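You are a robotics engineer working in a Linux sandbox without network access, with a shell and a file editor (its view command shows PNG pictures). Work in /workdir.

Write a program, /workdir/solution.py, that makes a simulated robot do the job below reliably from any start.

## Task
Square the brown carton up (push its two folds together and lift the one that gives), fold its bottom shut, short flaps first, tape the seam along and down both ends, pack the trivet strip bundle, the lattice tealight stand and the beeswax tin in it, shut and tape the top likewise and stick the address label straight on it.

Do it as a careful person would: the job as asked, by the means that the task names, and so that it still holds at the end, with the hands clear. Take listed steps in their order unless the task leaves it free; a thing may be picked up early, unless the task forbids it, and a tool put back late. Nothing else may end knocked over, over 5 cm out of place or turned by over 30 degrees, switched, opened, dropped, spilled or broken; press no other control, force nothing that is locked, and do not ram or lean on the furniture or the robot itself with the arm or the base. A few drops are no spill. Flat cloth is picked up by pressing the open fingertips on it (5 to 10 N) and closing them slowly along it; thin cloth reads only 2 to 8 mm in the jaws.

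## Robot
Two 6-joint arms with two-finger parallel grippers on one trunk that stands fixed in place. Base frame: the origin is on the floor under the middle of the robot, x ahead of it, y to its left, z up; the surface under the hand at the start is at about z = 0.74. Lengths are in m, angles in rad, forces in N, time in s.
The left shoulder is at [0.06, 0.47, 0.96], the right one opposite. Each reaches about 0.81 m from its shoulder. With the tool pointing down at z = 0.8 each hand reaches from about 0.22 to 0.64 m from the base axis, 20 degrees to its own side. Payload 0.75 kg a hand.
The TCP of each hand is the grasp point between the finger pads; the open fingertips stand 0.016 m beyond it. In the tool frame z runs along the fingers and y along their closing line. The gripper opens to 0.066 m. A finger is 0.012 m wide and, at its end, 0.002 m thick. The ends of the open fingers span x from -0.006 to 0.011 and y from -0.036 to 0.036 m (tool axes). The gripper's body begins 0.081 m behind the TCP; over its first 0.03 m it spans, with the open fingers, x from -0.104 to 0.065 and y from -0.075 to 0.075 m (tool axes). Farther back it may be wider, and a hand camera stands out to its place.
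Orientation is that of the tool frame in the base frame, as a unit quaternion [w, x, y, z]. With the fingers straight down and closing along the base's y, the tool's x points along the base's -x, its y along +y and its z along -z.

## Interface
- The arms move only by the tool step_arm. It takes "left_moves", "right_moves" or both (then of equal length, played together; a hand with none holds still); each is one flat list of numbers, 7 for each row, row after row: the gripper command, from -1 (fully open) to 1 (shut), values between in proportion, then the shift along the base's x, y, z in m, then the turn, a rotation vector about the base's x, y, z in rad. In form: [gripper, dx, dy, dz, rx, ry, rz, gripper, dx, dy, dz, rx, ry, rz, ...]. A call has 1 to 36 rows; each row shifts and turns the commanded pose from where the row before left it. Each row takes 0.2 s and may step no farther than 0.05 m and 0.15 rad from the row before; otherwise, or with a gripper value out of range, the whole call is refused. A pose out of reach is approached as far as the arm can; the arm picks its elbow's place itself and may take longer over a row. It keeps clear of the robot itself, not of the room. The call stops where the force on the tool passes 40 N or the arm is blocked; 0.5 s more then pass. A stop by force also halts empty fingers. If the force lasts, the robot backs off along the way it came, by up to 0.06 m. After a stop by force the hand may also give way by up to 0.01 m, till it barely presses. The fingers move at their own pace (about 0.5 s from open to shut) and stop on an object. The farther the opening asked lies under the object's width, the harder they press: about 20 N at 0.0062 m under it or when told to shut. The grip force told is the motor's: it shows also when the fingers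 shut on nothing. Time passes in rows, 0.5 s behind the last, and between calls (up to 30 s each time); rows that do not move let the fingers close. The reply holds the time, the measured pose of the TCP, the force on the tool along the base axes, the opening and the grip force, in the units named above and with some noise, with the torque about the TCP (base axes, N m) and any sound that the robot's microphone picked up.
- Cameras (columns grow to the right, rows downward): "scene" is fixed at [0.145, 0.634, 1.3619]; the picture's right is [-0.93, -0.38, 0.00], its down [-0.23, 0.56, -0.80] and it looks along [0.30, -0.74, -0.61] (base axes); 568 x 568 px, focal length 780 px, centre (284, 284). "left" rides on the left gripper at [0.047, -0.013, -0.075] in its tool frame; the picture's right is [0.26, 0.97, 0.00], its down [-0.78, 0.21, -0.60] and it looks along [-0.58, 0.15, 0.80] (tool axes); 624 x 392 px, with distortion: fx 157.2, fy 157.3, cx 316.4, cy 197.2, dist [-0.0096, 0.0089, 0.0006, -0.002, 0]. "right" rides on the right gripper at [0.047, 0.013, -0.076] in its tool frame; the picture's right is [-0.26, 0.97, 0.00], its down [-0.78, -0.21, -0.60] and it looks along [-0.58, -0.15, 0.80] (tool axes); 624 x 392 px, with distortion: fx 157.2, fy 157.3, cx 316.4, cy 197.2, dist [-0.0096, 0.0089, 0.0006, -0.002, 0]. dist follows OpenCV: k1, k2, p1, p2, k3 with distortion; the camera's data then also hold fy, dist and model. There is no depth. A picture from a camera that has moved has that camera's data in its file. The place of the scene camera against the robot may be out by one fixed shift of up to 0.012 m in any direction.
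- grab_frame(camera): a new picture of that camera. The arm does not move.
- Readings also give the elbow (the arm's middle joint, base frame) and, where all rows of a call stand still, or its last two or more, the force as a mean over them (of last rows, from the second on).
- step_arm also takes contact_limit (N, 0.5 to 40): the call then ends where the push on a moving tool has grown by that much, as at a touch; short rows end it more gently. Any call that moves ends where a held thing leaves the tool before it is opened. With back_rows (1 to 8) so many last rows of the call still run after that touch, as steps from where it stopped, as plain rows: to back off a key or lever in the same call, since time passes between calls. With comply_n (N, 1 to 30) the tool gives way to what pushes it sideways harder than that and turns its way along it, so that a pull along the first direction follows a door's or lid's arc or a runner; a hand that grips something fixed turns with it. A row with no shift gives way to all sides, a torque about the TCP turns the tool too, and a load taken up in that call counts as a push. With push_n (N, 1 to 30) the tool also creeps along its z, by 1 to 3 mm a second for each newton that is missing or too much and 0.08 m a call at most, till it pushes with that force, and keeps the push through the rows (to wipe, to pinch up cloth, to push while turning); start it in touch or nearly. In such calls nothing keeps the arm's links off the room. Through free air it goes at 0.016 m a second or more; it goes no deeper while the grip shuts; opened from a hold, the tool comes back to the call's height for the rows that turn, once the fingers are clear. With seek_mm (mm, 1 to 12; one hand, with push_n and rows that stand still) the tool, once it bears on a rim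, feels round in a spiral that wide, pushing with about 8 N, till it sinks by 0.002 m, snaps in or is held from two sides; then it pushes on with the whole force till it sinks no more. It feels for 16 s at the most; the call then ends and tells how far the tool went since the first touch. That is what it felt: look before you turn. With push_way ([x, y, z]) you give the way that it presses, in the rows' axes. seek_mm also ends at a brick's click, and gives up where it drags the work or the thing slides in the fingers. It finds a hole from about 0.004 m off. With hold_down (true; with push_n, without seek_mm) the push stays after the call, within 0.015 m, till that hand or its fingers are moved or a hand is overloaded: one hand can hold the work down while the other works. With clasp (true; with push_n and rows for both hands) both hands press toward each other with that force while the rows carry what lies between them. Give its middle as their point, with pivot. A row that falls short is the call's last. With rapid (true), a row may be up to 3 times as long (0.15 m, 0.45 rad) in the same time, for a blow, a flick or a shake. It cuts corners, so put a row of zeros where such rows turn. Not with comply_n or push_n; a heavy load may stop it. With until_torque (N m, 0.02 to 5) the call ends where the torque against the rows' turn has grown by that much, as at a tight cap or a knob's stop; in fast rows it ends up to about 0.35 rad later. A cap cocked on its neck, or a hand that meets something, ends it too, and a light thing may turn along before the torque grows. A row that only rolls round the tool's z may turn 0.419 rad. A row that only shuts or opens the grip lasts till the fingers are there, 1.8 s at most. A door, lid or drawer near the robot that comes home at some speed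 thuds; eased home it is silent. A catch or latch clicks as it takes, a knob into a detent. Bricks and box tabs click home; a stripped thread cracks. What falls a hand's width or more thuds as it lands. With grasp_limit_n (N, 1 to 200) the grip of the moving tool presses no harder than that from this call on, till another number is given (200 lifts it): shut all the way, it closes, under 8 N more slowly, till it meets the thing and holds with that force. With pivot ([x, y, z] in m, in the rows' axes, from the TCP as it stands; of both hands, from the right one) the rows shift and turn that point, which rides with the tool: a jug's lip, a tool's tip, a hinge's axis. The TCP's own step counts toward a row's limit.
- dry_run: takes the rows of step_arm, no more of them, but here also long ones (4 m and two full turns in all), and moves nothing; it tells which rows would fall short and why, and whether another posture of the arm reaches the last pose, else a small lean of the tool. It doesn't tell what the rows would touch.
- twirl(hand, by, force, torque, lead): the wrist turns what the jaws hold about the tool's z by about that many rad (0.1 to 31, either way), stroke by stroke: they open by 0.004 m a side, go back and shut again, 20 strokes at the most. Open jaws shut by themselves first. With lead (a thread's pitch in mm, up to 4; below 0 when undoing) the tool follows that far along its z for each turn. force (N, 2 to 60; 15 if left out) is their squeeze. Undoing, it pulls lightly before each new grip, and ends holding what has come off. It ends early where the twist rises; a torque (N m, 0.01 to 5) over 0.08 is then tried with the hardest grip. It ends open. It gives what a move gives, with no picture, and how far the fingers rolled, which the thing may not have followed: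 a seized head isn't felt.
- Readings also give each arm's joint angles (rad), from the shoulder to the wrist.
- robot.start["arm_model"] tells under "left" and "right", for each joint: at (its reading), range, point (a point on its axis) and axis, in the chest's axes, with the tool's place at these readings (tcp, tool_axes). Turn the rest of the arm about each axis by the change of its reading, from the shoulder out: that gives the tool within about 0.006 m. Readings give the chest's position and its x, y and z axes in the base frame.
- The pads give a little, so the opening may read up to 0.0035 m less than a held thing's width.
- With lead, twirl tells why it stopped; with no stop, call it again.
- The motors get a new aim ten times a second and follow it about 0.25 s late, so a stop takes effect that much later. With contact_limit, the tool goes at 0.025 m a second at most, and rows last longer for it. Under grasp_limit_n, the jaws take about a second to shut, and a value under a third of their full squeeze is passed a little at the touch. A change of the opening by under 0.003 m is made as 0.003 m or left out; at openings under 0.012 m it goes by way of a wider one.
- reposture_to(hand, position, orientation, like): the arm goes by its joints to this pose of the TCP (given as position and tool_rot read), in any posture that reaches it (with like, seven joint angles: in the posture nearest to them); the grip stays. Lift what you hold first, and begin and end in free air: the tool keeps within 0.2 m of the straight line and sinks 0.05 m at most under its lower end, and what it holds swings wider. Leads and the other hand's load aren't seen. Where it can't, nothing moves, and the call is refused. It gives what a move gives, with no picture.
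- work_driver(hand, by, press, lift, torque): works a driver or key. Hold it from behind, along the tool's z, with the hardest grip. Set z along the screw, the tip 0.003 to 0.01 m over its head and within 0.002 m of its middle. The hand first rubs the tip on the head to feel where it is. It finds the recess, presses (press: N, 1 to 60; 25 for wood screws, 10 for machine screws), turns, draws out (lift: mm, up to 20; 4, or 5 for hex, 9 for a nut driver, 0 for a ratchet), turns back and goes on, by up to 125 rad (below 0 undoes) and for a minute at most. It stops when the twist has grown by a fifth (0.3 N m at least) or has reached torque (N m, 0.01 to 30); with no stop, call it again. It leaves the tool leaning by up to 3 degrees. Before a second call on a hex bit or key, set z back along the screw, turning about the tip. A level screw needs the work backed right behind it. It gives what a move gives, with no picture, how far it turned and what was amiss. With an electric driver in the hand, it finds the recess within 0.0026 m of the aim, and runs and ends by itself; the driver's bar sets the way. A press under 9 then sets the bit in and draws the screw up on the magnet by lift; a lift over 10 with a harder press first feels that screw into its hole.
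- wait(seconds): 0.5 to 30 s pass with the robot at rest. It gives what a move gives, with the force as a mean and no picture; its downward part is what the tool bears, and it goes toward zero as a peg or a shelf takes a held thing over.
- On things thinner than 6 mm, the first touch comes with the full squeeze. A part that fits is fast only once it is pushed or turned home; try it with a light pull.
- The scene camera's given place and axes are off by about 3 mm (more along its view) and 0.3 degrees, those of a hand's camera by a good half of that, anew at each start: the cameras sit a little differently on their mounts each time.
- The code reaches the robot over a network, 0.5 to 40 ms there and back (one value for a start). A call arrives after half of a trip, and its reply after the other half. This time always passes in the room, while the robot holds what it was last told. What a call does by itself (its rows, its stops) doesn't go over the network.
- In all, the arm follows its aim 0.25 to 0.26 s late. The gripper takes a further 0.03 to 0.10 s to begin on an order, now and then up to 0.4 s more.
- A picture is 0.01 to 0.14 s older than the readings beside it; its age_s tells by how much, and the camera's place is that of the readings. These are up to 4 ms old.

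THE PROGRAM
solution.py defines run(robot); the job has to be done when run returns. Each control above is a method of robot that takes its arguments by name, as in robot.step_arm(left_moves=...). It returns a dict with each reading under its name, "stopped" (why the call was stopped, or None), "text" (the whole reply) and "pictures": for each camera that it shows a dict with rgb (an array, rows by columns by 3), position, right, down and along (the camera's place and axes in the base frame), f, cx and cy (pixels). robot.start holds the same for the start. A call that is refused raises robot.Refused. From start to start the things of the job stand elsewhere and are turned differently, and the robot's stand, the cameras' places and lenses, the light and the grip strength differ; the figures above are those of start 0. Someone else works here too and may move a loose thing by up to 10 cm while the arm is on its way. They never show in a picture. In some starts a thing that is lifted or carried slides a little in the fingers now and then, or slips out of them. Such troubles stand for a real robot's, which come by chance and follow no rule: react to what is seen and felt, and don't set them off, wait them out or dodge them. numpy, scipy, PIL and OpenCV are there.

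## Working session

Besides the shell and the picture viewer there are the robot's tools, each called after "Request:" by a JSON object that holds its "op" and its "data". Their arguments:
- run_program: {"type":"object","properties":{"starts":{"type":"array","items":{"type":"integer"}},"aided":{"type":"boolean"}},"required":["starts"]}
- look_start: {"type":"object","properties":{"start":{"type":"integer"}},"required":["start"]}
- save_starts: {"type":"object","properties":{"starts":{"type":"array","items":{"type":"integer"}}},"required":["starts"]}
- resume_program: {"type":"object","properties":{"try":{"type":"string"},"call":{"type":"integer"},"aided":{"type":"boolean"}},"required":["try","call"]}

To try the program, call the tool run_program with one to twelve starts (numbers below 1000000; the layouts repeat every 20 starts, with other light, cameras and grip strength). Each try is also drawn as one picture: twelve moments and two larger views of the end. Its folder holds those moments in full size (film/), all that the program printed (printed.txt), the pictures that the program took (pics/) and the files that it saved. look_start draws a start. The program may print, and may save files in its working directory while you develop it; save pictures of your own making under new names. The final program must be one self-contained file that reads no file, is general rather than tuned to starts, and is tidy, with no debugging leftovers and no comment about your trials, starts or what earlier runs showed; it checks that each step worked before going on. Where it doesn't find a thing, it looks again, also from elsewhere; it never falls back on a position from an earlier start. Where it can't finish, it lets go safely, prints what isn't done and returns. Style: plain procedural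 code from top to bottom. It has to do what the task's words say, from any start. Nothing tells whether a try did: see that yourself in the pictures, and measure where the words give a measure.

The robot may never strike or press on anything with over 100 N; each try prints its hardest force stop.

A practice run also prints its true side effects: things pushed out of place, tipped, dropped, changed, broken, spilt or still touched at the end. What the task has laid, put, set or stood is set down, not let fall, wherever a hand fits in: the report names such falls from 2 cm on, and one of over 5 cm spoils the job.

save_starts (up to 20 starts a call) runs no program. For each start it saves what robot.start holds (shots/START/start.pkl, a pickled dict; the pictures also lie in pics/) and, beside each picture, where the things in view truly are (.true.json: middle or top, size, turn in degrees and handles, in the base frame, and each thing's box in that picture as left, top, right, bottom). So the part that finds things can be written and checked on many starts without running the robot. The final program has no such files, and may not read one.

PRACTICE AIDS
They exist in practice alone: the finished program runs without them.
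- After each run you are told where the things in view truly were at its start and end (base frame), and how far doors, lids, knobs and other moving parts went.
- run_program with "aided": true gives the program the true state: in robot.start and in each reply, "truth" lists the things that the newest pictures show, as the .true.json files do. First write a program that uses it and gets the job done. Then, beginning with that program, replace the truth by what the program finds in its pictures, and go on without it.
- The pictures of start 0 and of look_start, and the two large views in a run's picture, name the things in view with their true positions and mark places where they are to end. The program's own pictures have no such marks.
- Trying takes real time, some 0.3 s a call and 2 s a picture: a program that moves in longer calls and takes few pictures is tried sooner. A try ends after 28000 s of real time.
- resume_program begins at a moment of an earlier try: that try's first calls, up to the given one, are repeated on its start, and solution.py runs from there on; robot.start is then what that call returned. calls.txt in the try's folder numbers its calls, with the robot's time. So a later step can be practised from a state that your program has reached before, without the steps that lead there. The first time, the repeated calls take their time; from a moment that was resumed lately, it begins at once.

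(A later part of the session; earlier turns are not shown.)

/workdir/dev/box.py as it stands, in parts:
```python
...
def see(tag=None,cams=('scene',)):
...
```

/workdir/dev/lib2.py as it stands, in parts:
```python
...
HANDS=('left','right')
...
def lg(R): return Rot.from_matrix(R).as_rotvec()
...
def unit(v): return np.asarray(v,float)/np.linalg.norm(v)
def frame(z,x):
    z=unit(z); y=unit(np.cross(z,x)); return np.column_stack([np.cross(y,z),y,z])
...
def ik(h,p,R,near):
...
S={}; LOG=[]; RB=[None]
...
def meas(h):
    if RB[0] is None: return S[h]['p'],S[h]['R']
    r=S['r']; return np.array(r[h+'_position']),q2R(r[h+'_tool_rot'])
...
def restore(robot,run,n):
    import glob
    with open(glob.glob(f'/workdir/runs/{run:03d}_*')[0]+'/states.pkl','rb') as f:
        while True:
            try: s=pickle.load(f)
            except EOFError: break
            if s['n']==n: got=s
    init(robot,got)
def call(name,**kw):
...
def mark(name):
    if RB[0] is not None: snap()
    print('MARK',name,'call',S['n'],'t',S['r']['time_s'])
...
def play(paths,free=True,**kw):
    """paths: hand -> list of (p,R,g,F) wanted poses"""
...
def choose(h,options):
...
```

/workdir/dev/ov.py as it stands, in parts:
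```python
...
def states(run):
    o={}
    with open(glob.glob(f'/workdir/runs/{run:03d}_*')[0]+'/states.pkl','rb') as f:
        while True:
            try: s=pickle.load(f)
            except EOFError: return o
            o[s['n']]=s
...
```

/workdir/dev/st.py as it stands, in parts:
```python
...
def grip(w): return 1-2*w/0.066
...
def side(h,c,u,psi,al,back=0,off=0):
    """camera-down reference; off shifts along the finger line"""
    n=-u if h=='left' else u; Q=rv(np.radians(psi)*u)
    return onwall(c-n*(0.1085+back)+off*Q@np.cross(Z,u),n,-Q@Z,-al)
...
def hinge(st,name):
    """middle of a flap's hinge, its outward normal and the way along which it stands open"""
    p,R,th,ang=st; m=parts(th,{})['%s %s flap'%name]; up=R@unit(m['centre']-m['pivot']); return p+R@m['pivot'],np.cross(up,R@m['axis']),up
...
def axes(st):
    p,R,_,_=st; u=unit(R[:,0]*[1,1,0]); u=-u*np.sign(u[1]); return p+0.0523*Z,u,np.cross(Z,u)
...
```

View /tmp/m.png

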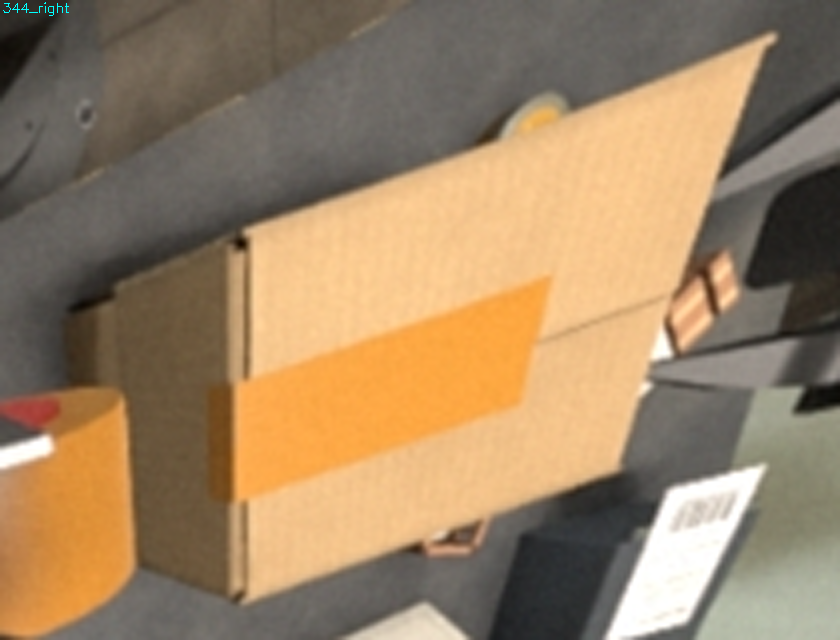

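```bash
cd /workdir
cat >> dev/st.py <<'E'
def flip(to=(0.33,-0.11),F=7):
    p,R,th,_=see('before'); u=unit(R[:,0]*[1,1,0]); u=u*np.sign(u[1]); sg={'left':-1,'right':1}; g=grip(0.056); back={h:0 for h in HANDS}
    c0=p-0.015*Z; up=V(to[0],to[1],0.9); c1=V(to[0],to[1],0.74+0.0523+0.015)
    def pose(h,c,u,psi,al,b=0,F=0): return side(h,c,u,psi,al,b+back[h])+(g,F*sg[h]*u)
    def at(c,u,psi,al,F=0,b=0,**kw): return go(*[pose(h,c,u,psi,al,b,F) for h in HANDS],**kw)
    def arc(h): return [pose(h,up,unit(u+t*(Y-u)),190-180*t,-25*np.cos(np.pi*t),0,F) for t in np.linspace(0,1,28)]
    for h in HANDS:
        first=pose(h,c0+0.08*Z,u,190,-25,0.04); _,q=choose(h,{0:[first]+arc(h)+[pose(h,c1,Y,10,25)]}); rep(h,*first[:2],like=q)
    at(c0+0.08*Z,u,190,-25,b=0.04); at(c0,u,190,-25,b=0.035); at(c0,u,190,-25,b=-0.01,step=0.006,free=False); sh()
    for h in HANDS: back[h]=-0.01-(meas(h)[0]-S[h]['p'])@u*sg[h]
    print(back); at(c0,u,190,-25,F); see('clasped')
    at(c0*[1,1,0]+0.9*Z,u,190,-25,F,step=0.015); at(up,u,190,-25,F,step=0.015); see('up')
    A={h:arc(h) for h in HANDS}
    for i in (0,7,14,21): play({h:v[i:i+7] for h,v in A.items()}); see(i); sh()
    at(c1,Y,10,25,F,step=0.01); sh(); see('down')
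    at(c1,Y,10,25,b=0.03,step=0.01,free=False); see('free'); at(c1+0.15*Z,Y,10,25,b=0.05)
E
cat > solution.py <<'E'
import sys; sys.path.insert(0,'/workdir/dev')
from st import *
@guard
def run(robot):
    restore(robot,56,354); S['loud']=1
    flip(); mark('flipped')
E
dev/dry
```

```text
before n=354 t=411 [ 0.321 -0.103  0.861] yaw 93 Z [-0.  0. -1.] th 89 bb=90 fb=90 lb=90 rb=90 
   choose left 0 [-0.7  0.3  2.1 -1.8  0.8 -1. ] margin 0.51
   choose right 0 [0.1 0.2 2.3 1.2 1.3 0.9] margin 0.40
    l [0.314 0.015 0.843] q [-0.8  0.6  2.  -2.   0.8 -0.8]
    r [ 0.327 -0.22   0.843] q [0.2 0.5 2.3 1.5 1.1 0.6]
{'left': np.float64(-0.01), 'right': np.float64(-0.01)}
clasped n=360 t=411 [ 0.321 -0.103  0.861] yaw 93 Z [-0.  0. -1.] th 89 bb=90 fb=90 lb=90 rb=90 
up n=362 t=411 [ 0.321 -0.103  0.861] yaw 93 Z [-0.  0. -1.] th 89 bb=90 fb=90 lb=90 rb=90 
0 n=363 t=411 [ 0.321 -0.103  0.861] yaw 93 Z [-0.  0. -1.] th 89 bb=90 fb=90 lb=90 rb=90 
    l [0.327 0.007 0.896] q [-0.9  0.5  2.1 -2.5  0.8  0.2]
    r [ 0.338 -0.227  0.896] q [ 0.2  0.3  2.5  1.8  1.2 -0.1]
7 n=364 t=411 [ 0.321 -0.103  0.861] yaw 93 Z [-0.  0. -1.] th 89 bb=90 fb=90 lb=90 rb=90 
    l [0.33  0.005 0.899] q [-0.8  0.6  2.  -2.4  1.2  1. ]
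    r [ 0.337 -0.224  0.899] q [ 0.2  0.5  2.3  1.7  1.5 -1.1]
14 n=365 t=411 [ 0.321 -0.103  0.861] yaw 93 Z [-0.  0. -1.] th 89 bb=90 fb=90 lb=90 rb=90 
    l [0.327 0.006 0.899] q [-0.7  0.6  1.8 -1.8  1.1  1.5]
    r [ 0.331 -0.226  0.899] q [ 0.2  0.5  2.2  1.4  1.5 -1.7]
21 n=366 t=411 [ 0.321 -0.103  0.861] yaw 93 Z [-0.  0. -1.] th 89 bb=90 fb=90 lb=90 rb=90 
    l [0.33  0.006 0.901] q [-0.8  0.5  1.9 -1.8  0.8  2.1]
    r [ 0.33  -0.226  0.901] q [ 0.2  0.2  2.3  1.4  1.1 -2.3]
    l [0.33  0.006 0.809] q [-0.8  0.7  1.9 -2.   0.8  2.4]
    r [ 0.33  -0.226  0.809] q [ 0.2  0.6  2.3  1.6  1.1 -2.7]
down n=367 t=411 [ 0.321 -0.103  0.861] yaw 93 Z [-0.  0. -1.] th 89 bb=90 fb=90 lb=90 rb=90 
free n=368 t=411 [ 0.321 -0.103  0.861] yaw 93 Z [-0.  0. -1.] th 89 bb=90 fb=90 lb=90 rb=90 
MARK flipped call 369 t 411.4
```

```bash
cd /workdir && python3 - <<'E'
s=open('dev/st.py').read(); i=s.index('def flip'); s=s[:i]+s[i:].replace('190','180').replace('Y,10,25','Y,0,25'); open('dev/st.py','w').write(s)
E
dev/dry | grep -E -i "choose|abort|error"
```

```text
   choose left 0 [-0.7  0.3  2.2 -1.9  0.7 -0.7] margin 0.41
   choose right 0 [0.1 0.1 2.4 1.3 1.2 0.7] margin 0.17
```

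Request:
{"op": "resume_program", "data": {"try": "056_start2", "call": 354, "aided": true}}

```text
start 2: the program ran to its end; ended at 437 s after 24 calls; force stops 0; side effects: none; picture: runs/058_start2/film.png
truly, at the start (base frame, m): brown carton middle [0.371, -0.112, 0.742], turned -94.0 degrees; trivet strip bundle middle [0.488, 0.189, 0.749], turned 120.0 degrees; brown carton inside top [0.326, -0.11, 0.813], turned -94.0 degrees; lattice tealight stand middle [0.52, 0.034, 0.76], turned -112.0 degrees; beeswax tin middle [0.327, 0.083, 0.75], turned 36.0 degrees; address label middle [0.62, 0.187, 0.815], turned -103.0 degrees; brown carton left bottom flap middle [0.291, -0.072, 0.748], turned to 0.0 degrees (shut 90.0, open 0.0); brown carton front bottom flap middle [0.285, -0.107, 0.742], turned to 0.0 degrees (shut 90.0, open 0.0); brown carton left wall middle [0.373, -0.077, 0.748], turned to 2.0 degrees (shut 90.0, open 0.0); brown carton back bottom flap middle [0.276, -0.247, 0.751], turned to 0.0 degrees (shut 90.0, open 0.0); brown carton back wall middle [0.362, -0.252, 0.751], turned to 178.0 degrees (shut 90.0, open 0.0); brown carton left top flap middle [0.455, -0.082, 0.748], turned to 0.0 degrees (shut 90.0, open 0.0); brown carton front top flap middle [0.457, -0.118, 0.742], turned to 0.0 degrees (shut 90.0, open 0.0); label feeder middle [0.645, 0.181, 0.777], turned -103.0 degrees; brown carton back top flap middle [0.448, -0.257, 0.751], turned to 0.0 degrees (shut 90.0, open 0.0); leaflet middle [0.694, -0.167, 0.873], turned -91.0 degrees
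truly, at the end (base frame, m): brown carton middle [0.439, -0.116, 0.861], turned 89.0 degrees; trivet strip bundle middle [0.488, 0.189, 0.749], turned 120.0 degrees; brown carton inside top [0.367, -0.114, 0.906], turned 89.0 degrees; lattice tealight stand middle [0.522, 0.038, 0.76], turned -114.0 degrees; beeswax tin middle [0.327, 0.083, 0.75], turned 36.0 degrees; address label middle [0.62, 0.187, 0.815], turned -103.0 degrees; brown carton left bottom flap middle [0.366, -0.185, 0.908], turned to 89.9 degrees (shut 90.0, open 0.0); brown carton left wall middle [0.365, -0.221, 0.861], turned to 89.4 degrees (shut 90.0, open 0.0); brown carton right bottom flap middle [0.368, -0.043, 0.908], turned to 89.9 degrees (shut 90.0, open 0.0); brown carton right wall middle [0.369, -0.007, 0.861], turned to 89.4 degrees (shut 90.0, open 0.0); brown carton back bottom flap middle [0.331, -0.113, 0.912], turned to 90.2 degrees (shut 90.0, open 0.0); brown carton front bottom flap middle [0.403, -0.115, 0.912], turned to 90.2 degrees (shut 90.0, open 0.0); brown carton left top flap middle [0.365, -0.22, 0.779], turned to 1.3 degrees (shut 90.0, open 0.0); brown carton right top flap middle [0.369, -0.007, 0.779], turned to 0.0 degrees (shut 90.0, open 0.0); brown carton back wall middle [0.295, -0.112, 0.861], turned to 90.6 degrees (shut 90.0, open 0.0); brown carton back top flap middle [0.295, -0.112, 0.775], turned to -0.4 degrees (shut 90.0, open 0.0)
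truly, parts that move: brown carton left bottom flap turns from 90 (shut) to 0 (open) degrees: 0 at the start, 0 to 90 on the way, 89.9 at the end; brown carton front bottom flap turns from 90 (shut) to 0 (open) degrees: 0 at the start, 0 to 90.3 on the way, 90.2 at the end; brown carton left wall turns from 90 (shut) to 0 (open) degrees: 2 at the start, 2 to 89.5 on the way, 89.4 at the end; brown carton back bottom flap turns from 90 (shut) to 0 (open) degrees: 0 at the start, 0 to 90.3 on the way, 90.2 at the end; brown carton back wall turns from 90 (shut) to 0 (open) degrees: 178 at the start, 90.6 to 178 on the way, 90.6 at the end; brown carton left top flap turns from 90 (shut) to 0 (open) degrees: 0 at the start, 0 to 3 on the way, 1.3 at the end; brown carton front top flap turns from 90 (shut) to 0 (open) degrees: 0 at the start, 0 to 8.6 on the way, 1.3 at the end; brown carton back top flap turns from 90 (shut) to 0 (open) degrees: 0 at the start, -1.5 to 0.7 on the way, -0.4 at the end
```

```bash
cd /workdir && dev/p 140 | grep -v '^    [lr]'; d=$(ls -d runs/* | tail -1); python3 -c "
import cv2; im=cv2.imread('$d/film.png'); cv2.imwrite('/tmp/m.png',im[400:])"
```

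```text
/workdir/runs/058_start2
before n=355 t=411 [ 0.321 -0.103  0.861] yaw 93 Z [ 0.  0. -1.] th 89 bb=90 fb=90 lb=90 rb=90 
   choose left 0 [-0.7  0.3  2.2 -1.9  0.7 -0.7] margin 0.41
   choose right 0 [0.1 0.1 2.4 1.3 1.2 0.7] margin 0.17
{'left': np.float64(-0.002360563935373973), 'right': np.float64(-0.001525227535547246)}
clasped n=362 t=421 [ 0.321 -0.105  0.861] yaw 93 Z [ 0. -0. -1.] th 89 bb=90 fb=90 lb=90 rb=90 
up n=365 t=423 [ 0.32  -0.112  0.861] yaw 94 Z [-0.  0. -1.] th 89 bb=90 fb=90 lb=89 rb=89 
0 n=367 t=425 [ 0.325 -0.113  0.861] yaw 94 Z [ 0.  0. -1.] th 89 bb=90 fb=90 ft=3 lb=89 rb=89 
7 n=369 t=427 [ 0.339 -0.113  0.861] yaw 93 Z [-0. -0. -1.] th 89 bb=90 fb=90 ft=8 lb=89 rb=89 
14 n=371 t=429 [ 0.347 -0.113  0.863] yaw 93 Z [ 0.   -0.02 -1.  ] th 89 bb=90 bt=-1 fb=90 lb=89 rb=89 
21 n=373 t=431 [ 0.367 -0.113  0.861] yaw 89 Z [ 0. -0. -1.] th 89 bb=90 fb=90 lb=89 rb=89 
down n=375 t=434 [ 0.367 -0.114  0.861] yaw 89 Z [-0. -0. -1.] th 89 bb=90 lb=89 lt=3 rb=89 
free n=377 t=435 [ 0.367 -0.114  0.861] yaw 89 Z [-0.  0. -1.] th 89 bb=90 lb=89 rb=89 
MARK flipped call 378 t 436.8
```

View /tmp/m.png

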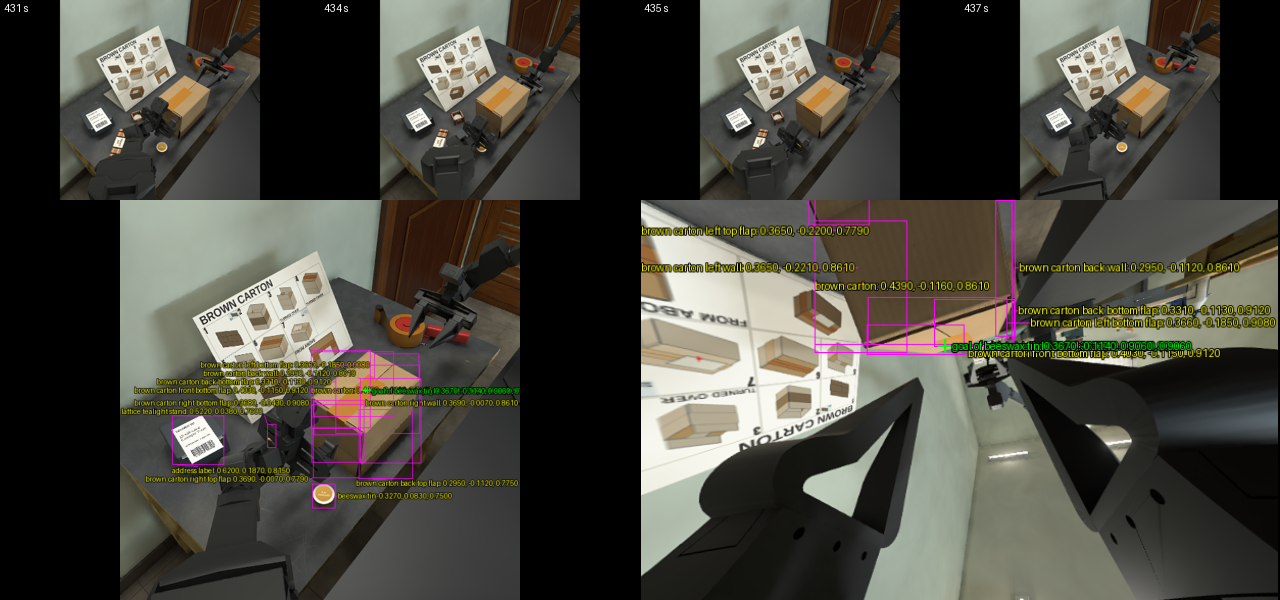

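```bash
cd /workdir && dev/p 140 | grep  '^    [lr]' | head -6; python3 - <<'E'
import sys; sys.path.insert(0,'dev')
from ov import *
st=states(58)
for n in range(357,368):
    s=st[n]; r=s['r']
    print(n,*[(h[0],np.round(r[h+'_position'],4).tolist(),'want',s[h]['p'].round(4).tolist(),'cmd',s[h]['cmd'][0].round(4).tolist(),'F',np.round(r[h+'_force']).tolist()) for h in HANDS],sep='\n    ') if n in(359,360,361,363,364) else 0
E
grep -v '^[ .]*$' runs/033_start2/printed.txt | head -40 | cut -c1-150
```

```text
    l [0.319 0.023 0.838] e [ 5.  8. -5.] [ 1. -0.  1.] F [-6. 16.  3.] gap 0.0555 q [-0.8  0.6  2.  -2.2  0.7 -0.5]
    r [ 0.335 -0.228  0.84 ] e [ 8. -8. -3.] [-1. -0. -1.] F [ -5. -12.   3.] gap 0.0555 q [0.2 0.4 2.3 1.6 1.1 0.4]
    l [0.328 0.013 0.903] e [ 0. -2.  7.] [-1. -0. -0.] F [1. 7. 6.] gap 0.0552 q [-0.9  0.5  2.1 -2.6  0.8  0.4]
    r [ 0.341 -0.233  0.9  ] e [2. 2. 3.] [ 0. -0.  0.] F [ 1. -6.  7.] gap 0.0552 q [ 0.2  0.3  2.5  1.8  1.2 -0.4]
    l [0.33  0.01  0.907] e [-0. -2.  8.] [-1. -0. -0.] F [-7. 12.  8.] gap 0.0546 q [-0.8  0.6  2.  -2.3  1.2  1.2]
    r [ 0.339 -0.232  0.902] e [2. 1. 2.] [ 0. -0. -0.] F [-5. -8.  8.] gap 0.0549 q [ 0.1  0.5  2.3  1.7  1.5 -1.2]
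359
    ('l', [0.3136, 0.0605, 0.8432], 'want', [0.3119, 0.0598, 0.8431], 'cmd', [0.3154, 0.0535, 0.8526], 'F', [-3.0, 4.0, 4.0])
    ('r', [0.3333, -0.2668, 0.842], 'want', [0.3302, -0.265, 0.8431], 'cmd', [0.3368, -0.2625, 0.8454], 'F', [-4.0, -1.0, 3.0])
360
    ('l', [0.3191, 0.0228, 0.8378], 'want', [0.3145, 0.0149, 0.8431], 'cmd', [0.3167, 0.0084, 0.8525], 'F', [-6.0, 16.0, 3.0])
    ('r', [0.3353, -0.2281, 0.8402], 'want', [0.3276, -0.22, 0.8431], 'cmd', [0.3335, -0.2155, 0.8471], 'F', [-5.0, -12.0, 3.0])
361
    ('l', [0.3167, 0.0224, 0.8425], 'want', [0.314, 0.0225, 0.8431], 'cmd', [0.3119, 0.0125, 0.8645], 'F', [5.0, 2.0, -6.0])
    ('r', [0.3288, -0.2281, 0.841], 'want', [0.3281, -0.2285, 0.8431], 'cmd', [0.3256, -0.2209, 0.8503], 'F', [5.0, -5.0, -5.0])
363
    ('l', [0.3153, 0.0231, 0.8955], 'want', [0.314, 0.0225, 0.8968], 'cmd', [0.3127, 0.0126, 0.9195], 'F', [-0.0, 5.0, -5.0])
    ('r', [0.3289, -0.2277, 0.8975], 'want', [0.3281, -0.2285, 0.8968], 'cmd', [0.3287, -0.2201, 0.9092], 'F', [0.0, -5.0, -6.0])
364
    ('l', [0.3238, 0.0154, 0.8995], 'want', [0.323, 0.0151, 0.8968], 'cmd', [0.3218, 0.0042, 0.9122], 'F', [-6.0, 13.0, 4.0])
    ('r', [0.337, -0.235, 0.8973], 'want', [0.3371, -0.2359, 0.8968], 'cmd', [0.3381, -0.2272, 0.904], 'F', [-6.0, -7.0, 1.0])
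over n=85 t=63 [ 0.346 -0.12   0.92 ] yaw -87 Z [-0.  0. -1.] th 83  
    l [0.361 0.002 0.837] e [-1. -1.  3.] [-0. -0. -0.] F [-5. 13.  6.] gap 0.0496 q [-0.7  0.8  1.8 -2.2  1.1 -0.4]
    r [ 0.363 -0.241  0.837] e [ 1. -1.  4.] [ 1. -0. -0.] F [-4. -8.  8.] gap 0.0496 q [0.1 0.7 2.2 1.6 1.4 0.2]
down n=87 t=65 [ 0.347 -0.121  0.861] yaw -86 Z [ 0.  0. -1.] th 82  
free n=89 t=66 [ 0.346 -0.121  0.861] yaw -86 Z [ 0.  0. -1.] th 82  
MARK stood call 89 t 66.5
    l [0.341 0.044 0.953] e [-2.  0. -2.] [ 0.  0. -0.] F [ 1.  1. -4.] gap 0.0657 q [-0.8  0.3  1.6 -0.6  0.8 -2. ]
    r [ 0.346 -0.286  0.953] e [-3. -1. -2.] [0. 0. 0.] F [ 1. -0. -5.] gap 0.0657 q [ 0.2 -0.1  2.2  0.7  1.   1.5]
0 n=92 t=70 [ 0.346 -0.121  0.861] yaw -86 Z [-0. -0. -1.] th 82  
20 n=94 t=71 [ 0.349 -0.119  0.861] yaw -76 Z [ 0.  0. -1.] th 70 lb=3 rb=3 
40 n=96 t=72 [ 0.34  -0.118  0.861] yaw -59 Z [-0. -0. -1.] th 58 lb=2 rb=1 
60 n=98 t=73 [ 0.328 -0.12   0.861] yaw -50 Z [-0. -0. -1.] th 50 lb=2 
75 n=100 t=74 [ 0.322 -0.12   0.861] yaw -45 Z [-0. -0. -1.] th 46 lb=2 
90 n=102 t=75 [ 0.322 -0.12   0.861] yaw -44 Z [-0. -0. -1.] th 45 lb=2 
    l [ 0.339 -0.033  0.92 ] e [1. 3. 2.] [-0.  0.  0.] F [2. 0. 4.] gap 0.0657 q [-0.9  0.5  1.4 -0.5  0.8 -2.1]
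    r [ 0.357 -0.208  0.918] e [ 2. -2.  0.] [-0.  0. -0.] F [ 3. -2.  5.] gap 0.0654 q [0.5 0.1 2.1 0.8 0.8 1.6]
MARK ninety call 102 t 74.8
rel n=104 t=76 [ 0.318 -0.131  0.876] yaw -48 Z [ 0.02 -0.16 -0.99] th 68 lb=1 
90 n=106 t=78 [ 0.321 -0.12   0.861] yaw -44 Z [-0.  0. -1.] th 45 lb=1 
105 n=108 t=79 [ 0.324 -0.118  0.861] yaw -43 Z [-0.  0. -1.] th 42 lb=1 
120 n=110 t=80 [ 0.325 -0.118  0.861] yaw -43 Z [ 0.  0. -1.] th 41 lb=1 
135 n=112 t=81 [ 0.326 -0.116  0.861] yaw -43 Z [ 0.  0. -1.] th 40 bt=2 lb=1 
    l [ 0.338 -0.026  0.894] e [-0. -0.  5.] [-0.  0.  0.] F [-0. -1.  3.] gap 0.0657 q [-0.9  0.5  1.5 -0.6  0.7 -2.1]
    r [ 0.361 -0.204  0.912] e [ 7. 11. 23.] [ 3. -1. -1.] F [-1.  0. 27.] gap 0.066 q [0.5 0.1 2.2 0.9 0.7 1.5]
rel n=114 t=84 [ 0.322 -0.133  0.875] yaw -48 Z [-0.01 -0.19 -0.98] th 53  
MARK short call 114 t 83.8
```

```bash
cd /workdir && cat >> dev/lib2.py <<'E'
def clasp(paths,F,still=0,**kw):
    """rows through the poses for both hands while the robot presses them together"""
    args={}
    for h in HANDS:
        a=S[h]; last=(a['p'],a['R']); rows=[]
        for p,R in [last]*still+[t[:2] for t in paths[h]]:
            rows+=[a['g'],*(p-last[0]),*lg(R@last[1].T)]; last=p,R
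        args[h+'_moves']=[float(x) for x in rows]
        a['cmd']=(a['cmd'][0]+last[0]-a['p'],last[1]@a['R'].T@a['cmd'][1]); a.update(p=last[0],R=last[1]); a['q']=ik(h,a['p'],a['R'],a['q'])
    r=call('step_arm',**args,push_n=F,clasp=True,**kw)
    if RB[0]: print('   clasp',F,r['stopped'],*[(h[0],((meas(h)[0]-S[h]['p'])*1000).round(0).tolist(),np.round(S['r'][h+'_force']).tolist()) for h in HANDS])
    return r
E
cat > solution.py <<'E'
import sys; sys.path.insert(0,'/workdir/dev')
from st import *
@guard
def run(robot):
    restore(robot,58,362); S['loud']=1
    def lift(d,F,still=0): return clasp({h:[(S[h]['p']+d*t*Z,S[h]['R']) for t in np.linspace(0,1,7)[1:]] for h in HANDS},F,still)
    for F in (4,7,10,14,20,28):
        r=lift(0.02,F,8); p=see(F)[0]; lift(-0.02,F)
        if F==4: print(r['text'])
E
dev/dry | grep -E -i "abort|error"
```

```text
(no output)
```

Request:
{"op": "resume_program", "data": {"try": "058_start2", "call": 362, "aided": true}}

```text
start 2: the program ran to its end; ended at 451 s after 18 calls; force stops 1, the hardest at 40 N; side effects: order carton right is still touched; order carton left is still touched; picture: runs/059_start2/film.png
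truly, at the start (base frame, m): brown carton middle [0.371, -0.112, 0.742], turned -94.0 degrees; trivet strip bundle middle [0.488, 0.189, 0.749], turned 120.0 degrees; brown carton inside top [0.326, -0.11, 0.813], turned -94.0 degrees; lattice tealight stand middle [0.52, 0.034, 0.76], turned -112.0 degrees; beeswax tin middle [0.327, 0.083, 0.75], turned 36.0 degrees; address label middle [0.62, 0.187, 0.815], turned -103.0 degrees; brown carton left bottom flap middle [0.291, -0.072, 0.748], turned to 0.0 degrees (shut 90.0, open 0.0); brown carton front bottom flap middle [0.285, -0.107, 0.742], turned to 0.0 degrees (shut 90.0, open 0.0); brown carton left wall middle [0.373, -0.077, 0.748], turned to 2.0 degrees (shut 90.0, open 0.0); brown carton back bottom flap middle [0.276, -0.247, 0.751], turned to 0.0 degrees (shut 90.0, open 0.0); brown carton back wall middle [0.362, -0.252, 0.751], turned to 178.0 degrees (shut 90.0, open 0.0); brown carton left top flap middle [0.455, -0.082, 0.748], turned to 0.0 degrees (shut 90.0, open 0.0); brown carton front top flap middle [0.457, -0.118, 0.742], turned to 0.0 degrees (shut 90.0, open 0.0); label feeder middle [0.645, 0.181, 0.777], turned -103.0 degrees; brown carton back top flap middle [0.448, -0.257, 0.751], turned to 0.0 degrees (shut 90.0, open 0.0); leaflet middle [0.694, -0.167, 0.873], turned -91.0 degrees
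truly, at the end (base frame, m): brown carton middle [0.39, -0.102, 0.861], turned 92.0 degrees; trivet strip bundle middle [0.488, 0.189, 0.749], turned 120.0 degrees; brown carton inside top [0.318, -0.104, 0.906], turned 92.0 degrees; lattice tealight stand middle [0.522, 0.038, 0.76], turned -114.0 degrees; beeswax tin middle [0.327, 0.083, 0.75], turned 36.0 degrees; address label middle [0.62, 0.187, 0.815], turned -103.0 degrees; brown carton left wall middle [0.322, -0.21, 0.861], turned to 89.4 degrees (shut 90.0, open 0.0); brown carton right wall middle [0.315, 0.003, 0.861], turned to 89.4 degrees (shut 90.0, open 0.0); brown carton right top flap middle [0.315, 0.003, 0.779], turned to 0.0 degrees (shut 90.0, open 0.0); brown carton left bottom flap middle [0.321, -0.175, 0.908], turned to 89.9 degrees (shut 90.0, open 0.0); brown carton left top flap middle [0.322, -0.21, 0.779], turned to 1.2 degrees (shut 90.0, open 0.0); brown carton right bottom flap middle [0.316, -0.033, 0.908], turned to 89.9 degrees (shut 90.0, open 0.0); brown carton front bottom flap middle [0.354, -0.103, 0.912], turned to 90.2 degrees (shut 90.0, open 0.0); brown carton front top flap middle [0.39, -0.102, 0.775], turned to 0.4 degrees (shut 90.0, open 0.0); brown carton back bottom flap middle [0.282, -0.104, 0.912], turned to 90.2 degrees (shut 90.0, open 0.0); brown carton back wall middle [0.247, -0.105, 0.861], turned to 90.6 degrees (shut 90.0, open 0.0)
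truly, parts that move: brown carton left bottom flap turns from 90 (shut) to 0 (open) degrees: 0 at the start, 0 to 90 on the way, 89.9 at the end; brown carton front bottom flap turns from 90 (shut) to 0 (open) degrees: 0 at the start, 0 to 90.3 on the way, 90.2 at the end; brown carton left wall turns from 90 (shut) to 0 (open) degrees: 2 at the start, 2 to 89.4 on the way, 89.4 at the end; brown carton back bottom flap turns from 90 (shut) to 0 (open) degrees: 0 at the start, 0 to 90.3 on the way, 90.2 at the end; brown carton back wall turns from 90 (shut) to 0 (open) degrees: 178 at the start, 90.6 to 178 on the way, 90.6 at the end; brown carton left top flap turns from 90 (shut) to 0 (open) degrees: 0 at the start, 0 to 1.2 on the way, 1.2 at the end; brown carton front top flap turns from 90 (shut) to 0 (open) degrees: 0 at the start, 0 to 0.4 on the way, 0.4 at the end; brown carton back top flap turns from 90 (shut) to 0 (open) degrees: 0 at the start, 0 to 0 on the way, 0 at the end
```

```bash
cd /workdir && dev/p 260
```

```text
/workdir/runs/059_start2
   clasp 4 None ('l', [4.0, -0.0, -4.0], [2.0, 7.0, -7.0]) ('r', [2.0, 0.0, -3.0], [6.0, -8.0, -6.0])
4 n=364 t=425 [ 0.321 -0.105  0.861] yaw 93 Z [ 0.  0. -1.] th 89 bb=90 fb=90 lb=89 rb=89 
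   clasp 4 None ('l', [6.0, -1.0, 11.0], [0.0, 7.0, 4.0]) ('r', [1.0, -0.0, 2.0], [1.0, -8.0, 3.0])
time_s: 424.6
left_position: [0.318, 0.0224, 0.8586]
left_tool_rot: [0.365, 0.611, -0.584, 0.392]
left_force: [1.7, 6.9, -7.3]
left_moment: [-0.2, -0.03, -0.27]
left_finger_gap: 0.0555
left_grip_force: 0.1
left_joint angles: [0.824, 0.506, 0.0, 2.046, 2.11, 0.733, 0.541]
left_elbow: [0.1941, 0.3251, 1.1929]
right_position: [0.3303, -0.2281, 0.86]
right_tool_rot: [-0.386, 0.58, 0.614, 0.371]
right_force: [6.0, -8.4, -5.8]
right_moment: [0.11, -0.04, 0.2]
right_finger_gap: 0.0555
right_grip_force: 0.0
right_joint angles: [0.216, 0.367, 0.0, 2.354, 1.531, 1.105, 0.457]
right_elbow: [0.2192, -0.435, 1.2192]
left joints allow a turn about the tool's z of: [3.491, -2.443]
right joints allow a turn about the tool's z of: [2.443, -3.491]
chest position: [-0.0, -0.0001, 0.96]
chest axes: [[1.0, 0.0, 0.0], [0.0, 1.0, 0.0], [0.0, 0.0, 1.0]]
   clasp 7 None ('l', [5.0, 1.0, -8.0], [-0.0, 11.0, -6.0]) ('r', [3.0, 1.0, -4.0], [4.0, -11.0, -6.0])
7 n=367 t=430 [ 0.321 -0.104  0.861] yaw 93 Z [ 0. -0. -1.] th 89 bb=90 fb=90 lb=89 rb=89 
   clasp 7 None ('l', [6.0, -0.0, 7.0], [-0.0, 12.0, 4.0]) ('r', [1.0, 0.0, 1.0], [0.0, -10.0, 3.0])
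   clasp 10 None ('l', [7.0, 1.0, -13.0], [-2.0, 16.0, -6.0]) ('r', [5.0, 1.0, -4.0], [4.0, -14.0, -6.0])
10 n=370 t=435 [ 0.321 -0.104  0.861] yaw 93 Z [ 0. -0. -1.] th 89 bb=90 fb=90 lb=89 rb=89 
   clasp 10 None ('l', [9.0, 0.0, 5.0], [-1.0, 15.0, 3.0]) ('r', [2.0, 0.0, 1.0], [-1.0, -14.0, 4.0])
   clasp 14 None ('l', [10.0, 1.0, -16.0], [-3.0, 19.0, -7.0]) ('r', [7.0, 1.0, -5.0], [3.0, -18.0, -6.0])
14 n=373 t=440 [ 0.322 -0.104  0.862] yaw 94 Z [ 0.   -0.01 -1.  ] th 89 bb=90 fb=90 lb=89 rb=89 
   clasp 14 None ('l', [12.0, 0.0, 1.0], [-3.0, 20.0, 5.0]) ('r', [5.0, 0.0, 0.0], [-2.0, -18.0, 4.0])
   clasp 20 None ('l', [15.0, 1.0, -22.0], [-1.0, 24.0, -7.0]) ('r', [12.0, 1.0, -6.0], [2.0, -24.0, -5.0])
20 n=376 t=445 [ 0.323 -0.104  0.866] yaw 94 Z [ 0.   -0.05 -1.  ] th 89 bb=90 fb=90 lb=89 rb=89 
   clasp 20 None ('l', [18.0, 1.0, -5.0], [-4.0, 28.0, 6.0]) ('r', [9.0, -0.0, -1.0], [-1.0, -25.0, 4.0])
   clasp 28 None ('l', [26.0, 3.0, -32.0], [-2.0, 30.0, -10.0]) ('r', [16.0, 2.0, -6.0], [-2.0, -30.0, -2.0])
28 n=379 t=450 [ 0.319 -0.102  0.871] yaw 92 Z [ 0.  -0.1 -1. ] th 89 bb=90 fb=90 lb=89 rb=89 
   clasp 28 stopped in row 4 (left hand): the force on the tool passed its limit at 40 N (the readings are from after the stop); the commanded pose is now the measured one ('l', [30.0, 4.0, -11.0], [1.0, 1.0, -0.0]) ('r', [19.0, 1.0, 10.0], [-1.0, -2.0, -3.0])
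```

```bash
cd /workdir
cat runs/028_start2/solution.py | tail -15; grep -v '^[ .]*$' runs/028_start2/printed.txt | cut -c1-120 | head -20
cat > solution.py <<'E'
import sys; sys.path.insert(0,'/workdir/dev')
from st import *
@guard
def run(robot):
    restore(robot,58,359); S['loud']=1
    sg={'left':-1,'right':1}; g=grip(0.056); back={h:0 for h in HANDS}
    def at(c,psi,al,F=0,b=0,**kw): return go(*[side(h,c,u,psi,al,b+back[h])+(g,F*sg[h]*u) for h in HANDS],**kw)
    for psi,al in ((180,-8),(180,0),(180,8),(90,0),(90,-15),(90,15),(0,0),(0,8),(0,25)):
        p,R,th,_=see(); u=unit(R[:,0]*[1,1,0]); u=u*np.sign(u[1]); c=p*[1,1,0]+(0.885 if (psi,al)==(180,8) else 0.87)*Z; back={h:0 for h in HANDS}
        at(c,psi,al,b=0.03); at(c,psi,al,b=-0.01,step=0.008,free=False)
        for h in HANDS: back[h]=-0.01-(meas(h)[0]-S[h]['p'])@u*sg[h]
        out=[]
        for F in (5,10):
            at(c,psi,al,F); at(c+0.02*Z,psi,al,F,step=0.01); q,Q,_,_=see(); out+=[F,((q[2]-0.861+np.array([1,-1])*0.105*Q[2,0]*np.sign(Q[1,0]))*1000).round(0)]; at(c,psi,al,F,step=0.01)
        print(psi,al,*out,np.round(list(back.values()),3))
        at(c,psi,al,b=0.03,free=False)
E
dev/dry | grep -E -i "abort|error"
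```

```text
import sys; sys.path.insert(0,'/workdir/dev')
from st import *
def run(robot):
    init(robot); begin()
    p,R,th,_=see('flat')
    for name,g,Rt in (('shut',1,DOWN),('open',-1,DOWN),('open tilt about y',-1,Ry(-30)@DOWN),('shut tilt about x',1,Rx(35)@DOWN)):
        c=V(p[0],p[1]-0.03,0.753)
        go(right=(tip(c+0.04*Z,Rt),Rt,g)); go(right=(tip(c+0.005*Z,Rt),),step=0.02); go(right=(tip(c,Rt),None,None,-6*Z),step=0.004); sh('right'); see(name)
        for d in (0.02*X,-0.02*X,0.02*Y,-0.02*Y):
            a=meas('right')[0]; go(right=(S['right']['p']+d,None,None,-6*Z),step=0.008); b=meas('right')[0]; q=see()[0]; print('     hand',((b-a)*1000).round(0),'carton',((q-p)*1000).round(0)); p=q
        go(right=(S['right']['p']+0.04*Z,))
    quiet()
flat n=3 t=2 [ 0.367 -0.182  0.746] yaw -93 Z [ 1.   -0.06  0.  ] th 2  
    r [ 0.362 -0.212  0.767] e [-4.  0. -2.] [-0.  0. -0.] F [-3. -1. 14.] gap 0.0 q [0.7 0.5 1.9 0.  0.7 0.7]
shut n=7 t=6 [ 0.367 -0.182  0.746] yaw -93 Z [ 1.   -0.06  0.  ] th 2  
     hand [15.  3. -0.] carton [14.  3. -0.]
     hand [-8. -5.  0.] carton [-6. -5. -0.]
     hand [ 2. 12. -0.] carton [ 2. 12.  0.]
     hand [-6. -8.  0.] carton [-3. -7.  0.]
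    r [ 0.372 -0.21   0.768] e [-1. -1. -1.] [-0.  0. -0.] F [ 0. -1. 15.] gap 0.066 q [0.7 0.5 1.9 0.  0.8 0.7]
open n=20 t=14 [ 0.374 -0.18   0.747] yaw -97 Z [ 0.99 -0.12 -0.  ] th 2  
     hand [15.  3. -0.] carton [14.  2.  0.]
     hand [-10.  -3.   0.] carton [-9. -3.  1.]
     hand [-0. 14.  0.] carton [-0. 13. -1.]
     hand [-5. -9.  0.] carton [-5. -9.  0.]
    r [ 0.367 -0.203  0.772] e [1. 1. 5.] [ 1. -1.  0.] F [-4. -4. 18.] gap 0.066 q [ 0.9  0.5  2.2 -1.2  0.4  2. ]
open tilt about y n=33 t=23 [ 0.375 -0.175  0.747] yaw -97 Z [ 0.99 -0.12  0.  ] th 2  
     hand [15.  4. -0.] carton [15.  4.  0.]
     hand [-10.  -5.   1.] carton [-8. -5. -0.]
     hand [ 2. 10. -0.] carton [ 2.  9. -1.]
     hand [-5. -3. -0.] carton [-3. -2.  1.]
    r [ 0.38  -0.209  0.762] e [ 0. -1. -4.] [-0.  0. -0.] F [-3. -2.  8.] gap 0.0 q [ 0.4  0.5  2.1  1.2  0.6 -0.6]
```

Request:
{"op": "resume_program", "data": {"try": "058_start2", "call": 359, "aided": true}}

```text
start 2: the program ran to its end; ended at 481 s after 73 calls; force stops 0; side effects: none; picture: runs/060_start2/film.png
truly, at the start (base frame, m): brown carton middle [0.371, -0.112, 0.742], turned -94.0 degrees; trivet strip bundle middle [0.488, 0.189, 0.749], turned 120.0 degrees; brown carton inside top [0.326, -0.11, 0.813], turned -94.0 degrees; lattice tealight stand middle [0.52, 0.034, 0.76], turned -112.0 degrees; beeswax tin middle [0.327, 0.083, 0.75], turned 36.0 degrees; address label middle [0.62, 0.187, 0.815], turned -103.0 degrees; brown carton left bottom flap middle [0.291, -0.072, 0.748], turned to 0.0 degrees (shut 90.0, open 0.0); brown carton front bottom flap middle [0.285, -0.107, 0.742], turned to 0.0 degrees (shut 90.0, open 0.0); brown carton left wall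 middle [0.373, -0.077, 0.748], turned to 2.0 degrees (shut 90.0, open 0.0); brown carton back bottom flap middle [0.276, -0.247, 0.751], turned to 0.0 degrees (shut 90.0, open 0.0); brown carton back wall middle [0.362, -0.252, 0.751], turned to 178.0 degrees (shut 90.0, open 0.0); brown carton left top flap middle [0.455, -0.082, 0.748], turned to 0.0 degrees (shut 90.0, open 0.0); brown carton front top flap middle [0.457, -0.118, 0.742], turned to 0.0 degrees (shut 90.0, open 0.0); label feeder middle [0.645, 0.181, 0.777], turned -103.0 degrees; brown carton back top flap middle [0.448, -0.257, 0.751], turned to 0.0 degrees (shut 90.0, open 0.0); leaflet middle [0.694, -0.167, 0.873], turned -91.0 degrees
truly, at the end (base frame, m): brown carton middle [0.38, -0.118, 0.861], turned 89.0 degrees; trivet strip bundle middle [0.488, 0.189, 0.749], turned 120.0 degrees; brown carton inside top [0.309, -0.117, 0.906], turned 89.0 degrees; lattice tealight stand middle [0.522, 0.038, 0.76], turned -114.0 degrees; beeswax tin middle [0.327, 0.083, 0.75], turned 36.0 degrees; address label middle [0.62, 0.187, 0.815], turned -103.0 degrees; brown carton left wall middle [0.306, -0.223, 0.861], turned to 89.4 degrees (shut 90.0, open 0.0); brown carton right wall middle [0.31, -0.009, 0.861], turned to 89.4 degrees (shut 90.0, open 0.0); brown carton left bottom flap middle [0.307, -0.187, 0.908], turned to 89.9 degrees (shut 90.0, open 0.0); brown carton right bottom flap middle [0.309, -0.045, 0.908], turned to 89.9 degrees (shut 90.0, open 0.0); brown carton left top flap middle [0.306, -0.222, 0.779], turned to 1.2 degrees (shut 90.0, open 0.0); brown carton right top flap middle [0.31, -0.009, 0.779], turned to 0.0 degrees (shut 90.0, open 0.0); brown carton front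 bottom flap middle [0.345, -0.118, 0.912], turned to 90.2 degrees (shut 90.0, open 0.0); brown carton back bottom flap middle [0.272, -0.115, 0.912], turned to 90.2 degrees (shut 90.0, open 0.0); brown carton back wall middle [0.237, -0.114, 0.861], turned to 90.6 degrees (shut 90.0, open 0.0); brown carton front top flap middle [0.38, -0.118, 0.775], turned to 1.0 degrees (shut 90.0, open 0.0)
truly, parts that move: brown carton left bottom flap turns from 90 (shut) to 0 (open) degrees: 0 at the start, 0 to 90 on the way, 89.9 at the end; brown carton front bottom flap turns from 90 (shut) to 0 (open) degrees: 0 at the start, 0 to 90.3 on the way, 90.2 at the end; brown carton left wall turns from 90 (shut) to 0 (open) degrees: 2 at the start, 2 to 89.4 on the way, 89.4 at the end; brown carton back bottom flap turns from 90 (shut) to 0 (open) degrees: 0 at the start, 0 to 90.3 on the way, 90.2 at the end; brown carton back wall turns from 90 (shut) to 0 (open) degrees: 178 at the start, 90.6 to 178 on the way, 90.6 at the end; brown carton left top flap turns from 90 (shut) to 0 (open) degrees: 0 at the start, 0 to 1.2 on the way, 1.2 at the end; brown carton front top flap turns from 90 (shut) to 0 (open) degrees: 0 at the start, 0 to 4.3 on the way, 1 at the end; brown carton back top flap turns from 90 (shut) to 0 (open) degrees: 0 at the start, 0 to 1.1 on the way, 1.1 at the end
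```

```bash
cd /workdir && dev/p 260
```

```text
/workdir/runs/060_start2
180 -8 5 [18. 20.] 10 [20. 21.] [-0.004 -0.001]
180 0 5 [15. 17.] 10 [18. 21.] [-0.004 -0.001]
180 8 5 [17. 20.] 10 [19. 20.] [-0.005 -0.003]
90 0 5 [18. 18.] 10 [17. 17.] [-0.003 -0.003]
90 -15 5 [15. 18.] 10 [19. 19.] [-0.007 -0.006]
90 15 5 [14. 16.] 10 [18. 21.] [-0.002 -0.004]
ABORT LIMIT right [ 0.305 -0.27   0.872] [-0.    0.61  2.46  1.59  1.57 -3.07] [169, 10, 7, 137, 119]
```

```bash
cd /workdir
python3 - <<'E'
s=open('dev/st.py').read(); i=s.index('def flip'); t=s[i:]
t=t.replace(',180,-25',',195,-10').replace('180-180*t,-25*','195-180*t,-10*').replace('Y,0,25','Y,15,10').replace('c0=p-0.015*Z','c0=p-0.005*Z').replace('0.74+0.0523+0.015','0.74+0.0523+0.005').replace('up=V(to[0],to[1],0.9)','up=V(to[0],to[1],0.895)')
t=t.replace('c0=p-0.005*Z','c0=p-0.02*Z').replace('0.74+0.0523+0.005','0.74+0.0523+0.02').replace('; sh()','')
s=s[:i]+t+'''def flapway(st,name,b,r,x=0,side=1):
    """point on the outer (side=1) or inner face of a flap at angle b, r from its hinge; and that face's normal"""
    m,out,up=hinge(st,name); out=out*np.sign(out@(m-st[0])); b=np.radians(b); d=up*np.cos(b)-out*np.sin(b); n=side*(out*np.cos(b)+up*np.sin(b))
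    return m+r*d+x*np.cross(up,out)+0.002*n,n
def sides(st,end):
    """near/far long flap and left/right short flap"""
    L=sorted(('front','back'),key=lambda n:hinge(st,(n,end))[0][0]); s=sorted(('left','right'),key=lambda n:-hinge(st,(n,end))[0][1])
    return [(n,end) for n in L],[(n,end) for n in s]
def splay():
    st=see('splay'); p=st[0]; _,u,v=axes(st); L,_=sides(st,'top'); T={'left':frame(-Z+0.5*u,Z),'right':frame(-Z-0.5*u,Z)}
    def at(b,r,up=0,off=0,F=0):
        o=[]
        for h,n,s in zip(HANDS,L,(-1,1)):
            c,nn=flapway(st,n,b,r,side=-1); o.append((tip(c+s*0.04*u+up*Z+(0.004+off)*nn,T[h]),T[h],1,-F*nn))
        return o
    for h,q in zip(HANDS,at(0,0.05,0.08,0.02)): rep(h,*q[:2],like=(*S[h]['q'][:3],0,1,0))
    go(*at(0,0.05,0.06,0.02)); go(*at(0,0.05,0,0.02),step=0.02); see('in')
    for b,F in ((0,1),(-20,4),(-40,5),(-60,5),(-80,5)):
        go(*at(b,0.05,F=F),step=0.01,free=False); see(b); fs()
    go(*at(-30,0.05,0.03),free=False); go(*at(-30,0.05,0.1)); see('rel')
'''
open('dev/st.py','w').write(s)
E
cat > solution.py <<'E'
import sys; sys.path.insert(0,'/workdir/dev')
from st import *
@guard
def run(robot):
    restore(robot,56,354); S['loud']=1
    flip(); mark('flipped')
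    if robot: splay(); mark('splayed')
E
dev/dry | grep -E -i "choose|abort|error"
```

```text
   choose left 0 [-0.7  0.4  2.2 -2.1  1.1 -0.7] margin 0.39
   choose right 0 [0.  0.4 2.3 1.4 1.5 0.7] margin 0.29
```

Request:
{"op": "resume_program", "data": {"try": "056_start2", "call": 354, "aided": true}}

```text
start 2: the program ran to its end; ended at 454 s after 43 calls; force stops 0; side effects: none; picture: runs/061_start2/film.png
truly, at the start (base frame, m): brown carton middle [0.371, -0.112, 0.742], turned -94.0 degrees; trivet strip bundle middle [0.488, 0.189, 0.749], turned 120.0 degrees; brown carton inside top [0.326, -0.11, 0.813], turned -94.0 degrees; lattice tealight stand middle [0.52, 0.034, 0.76], turned -112.0 degrees; beeswax tin middle [0.327, 0.083, 0.75], turned 36.0 degrees; address label middle [0.62, 0.187, 0.815], turned -103.0 degrees; brown carton left bottom flap middle [0.291, -0.072, 0.748], turned to 0.0 degrees (shut 90.0, open 0.0); brown carton front bottom flap middle [0.285, -0.107, 0.742], turned to 0.0 degrees (shut 90.0, open 0.0); brown carton left wall middle [0.373, -0.077, 0.748], turned to 2.0 degrees (shut 90.0, open 0.0); brown carton back bottom flap middle [0.276, -0.247, 0.751], turned to 0.0 degrees (shut 90.0, open 0.0); brown carton back wall middle [0.362, -0.252, 0.751], turned to 178.0 degrees (shut 90.0, open 0.0); brown carton left top flap middle [0.455, -0.082, 0.748], turned to 0.0 degrees (shut 90.0, open 0.0); brown carton front top flap middle [0.457, -0.118, 0.742], turned to 0.0 degrees (shut 90.0, open 0.0); label feeder middle [0.645, 0.181, 0.777], turned -103.0 degrees; brown carton back top flap middle [0.448, -0.257, 0.751], turned to 0.0 degrees (shut 90.0, open 0.0); leaflet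 middle [0.694, -0.167, 0.873], turned -91.0 degrees
truly, at the end (base frame, m): brown carton middle [0.265, -0.118, 0.792], turned 99.0 degrees; trivet strip bundle middle [0.488, 0.189, 0.749], turned 120.0 degrees; brown carton inside top [0.336, -0.107, 0.748], turned 99.0 degrees; lattice tealight stand middle [0.522, 0.038, 0.76], turned -114.0 degrees; beeswax tin middle [0.327, 0.083, 0.75], turned 36.0 degrees; address label middle [0.62, 0.187, 0.815], turned -103.0 degrees; brown carton front top flap middle [0.261, -0.119, 0.878], turned to -6.8 degrees (shut 90.0, open 0.0); brown carton back top flap middle [0.426, -0.092, 0.873], turned to -33.5 degrees (shut 90.0, open 0.0); brown carton right top flap middle [0.319, 0.0, 0.875], turned to -1.2 degrees (shut 90.0, open 0.0); brown carton left top flap middle [0.352, -0.211, 0.875], turned to 1.2 degrees (shut 90.0, open 0.0); brown carton right wall middle [0.319, -0.001, 0.792], turned to 89.5 degrees (shut 90.0, open 0.0); brown carton back wall middle [0.407, -0.095, 0.792], turned to 90.5 degrees (shut 90.0, open 0.0); brown carton left wall middle [0.352, -0.212, 0.792], turned to 89.5 degrees (shut 90.0, open 0.0); brown carton right bottom flap middle [0.325, -0.036, 0.746], turned to 89.9 degrees (shut 90.0, open 0.0); brown carton front bottom flap middle [0.3, -0.113, 0.742], turned to 90.2 degrees (shut 90.0, open 0.0); brown carton left bottom flap middle [0.347, -0.177, 0.746], turned to 89.9 degrees (shut 90.0, open 0.0)
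truly, parts that move: brown carton left bottom flap turns from 90 (shut) to 0 (open) degrees: 0 at the start, 0 to 90 on the way, 89.9 at the end; brown carton front bottom flap turns from 90 (shut) to 0 (open) degrees: 0 at the start, 0 to 90.3 on the way, 90.2 at the end; brown carton left wall turns from 90 (shut) to 0 (open) degrees: 2 at the start, 2 to 89.5 on the way, 89.5 at the end; brown carton back bottom flap turns from 90 (shut) to 0 (open) degrees: 0 at the start, 0 to 90.3 on the way, 90.2 at the end; brown carton back wall turns from 90 (shut) to 0 (open) degrees: 178 at the start, 90.5 to 178 on the way, 90.5 at the end; brown carton left top flap turns from 90 (shut) to 0 (open) degrees: 0 at the start, 0 to 1.2 on the way, 1.2 at the end; brown carton front top flap turns from 90 (shut) to 0 (open) degrees: 0 at the start, -20.6 to 3.8 on the way, -6.8 at the end; brown carton back top flap turns from 90 (shut) to 0 (open) degrees: 0 at the start, -70.7 to 0 on the way, -33.5 at the end
```

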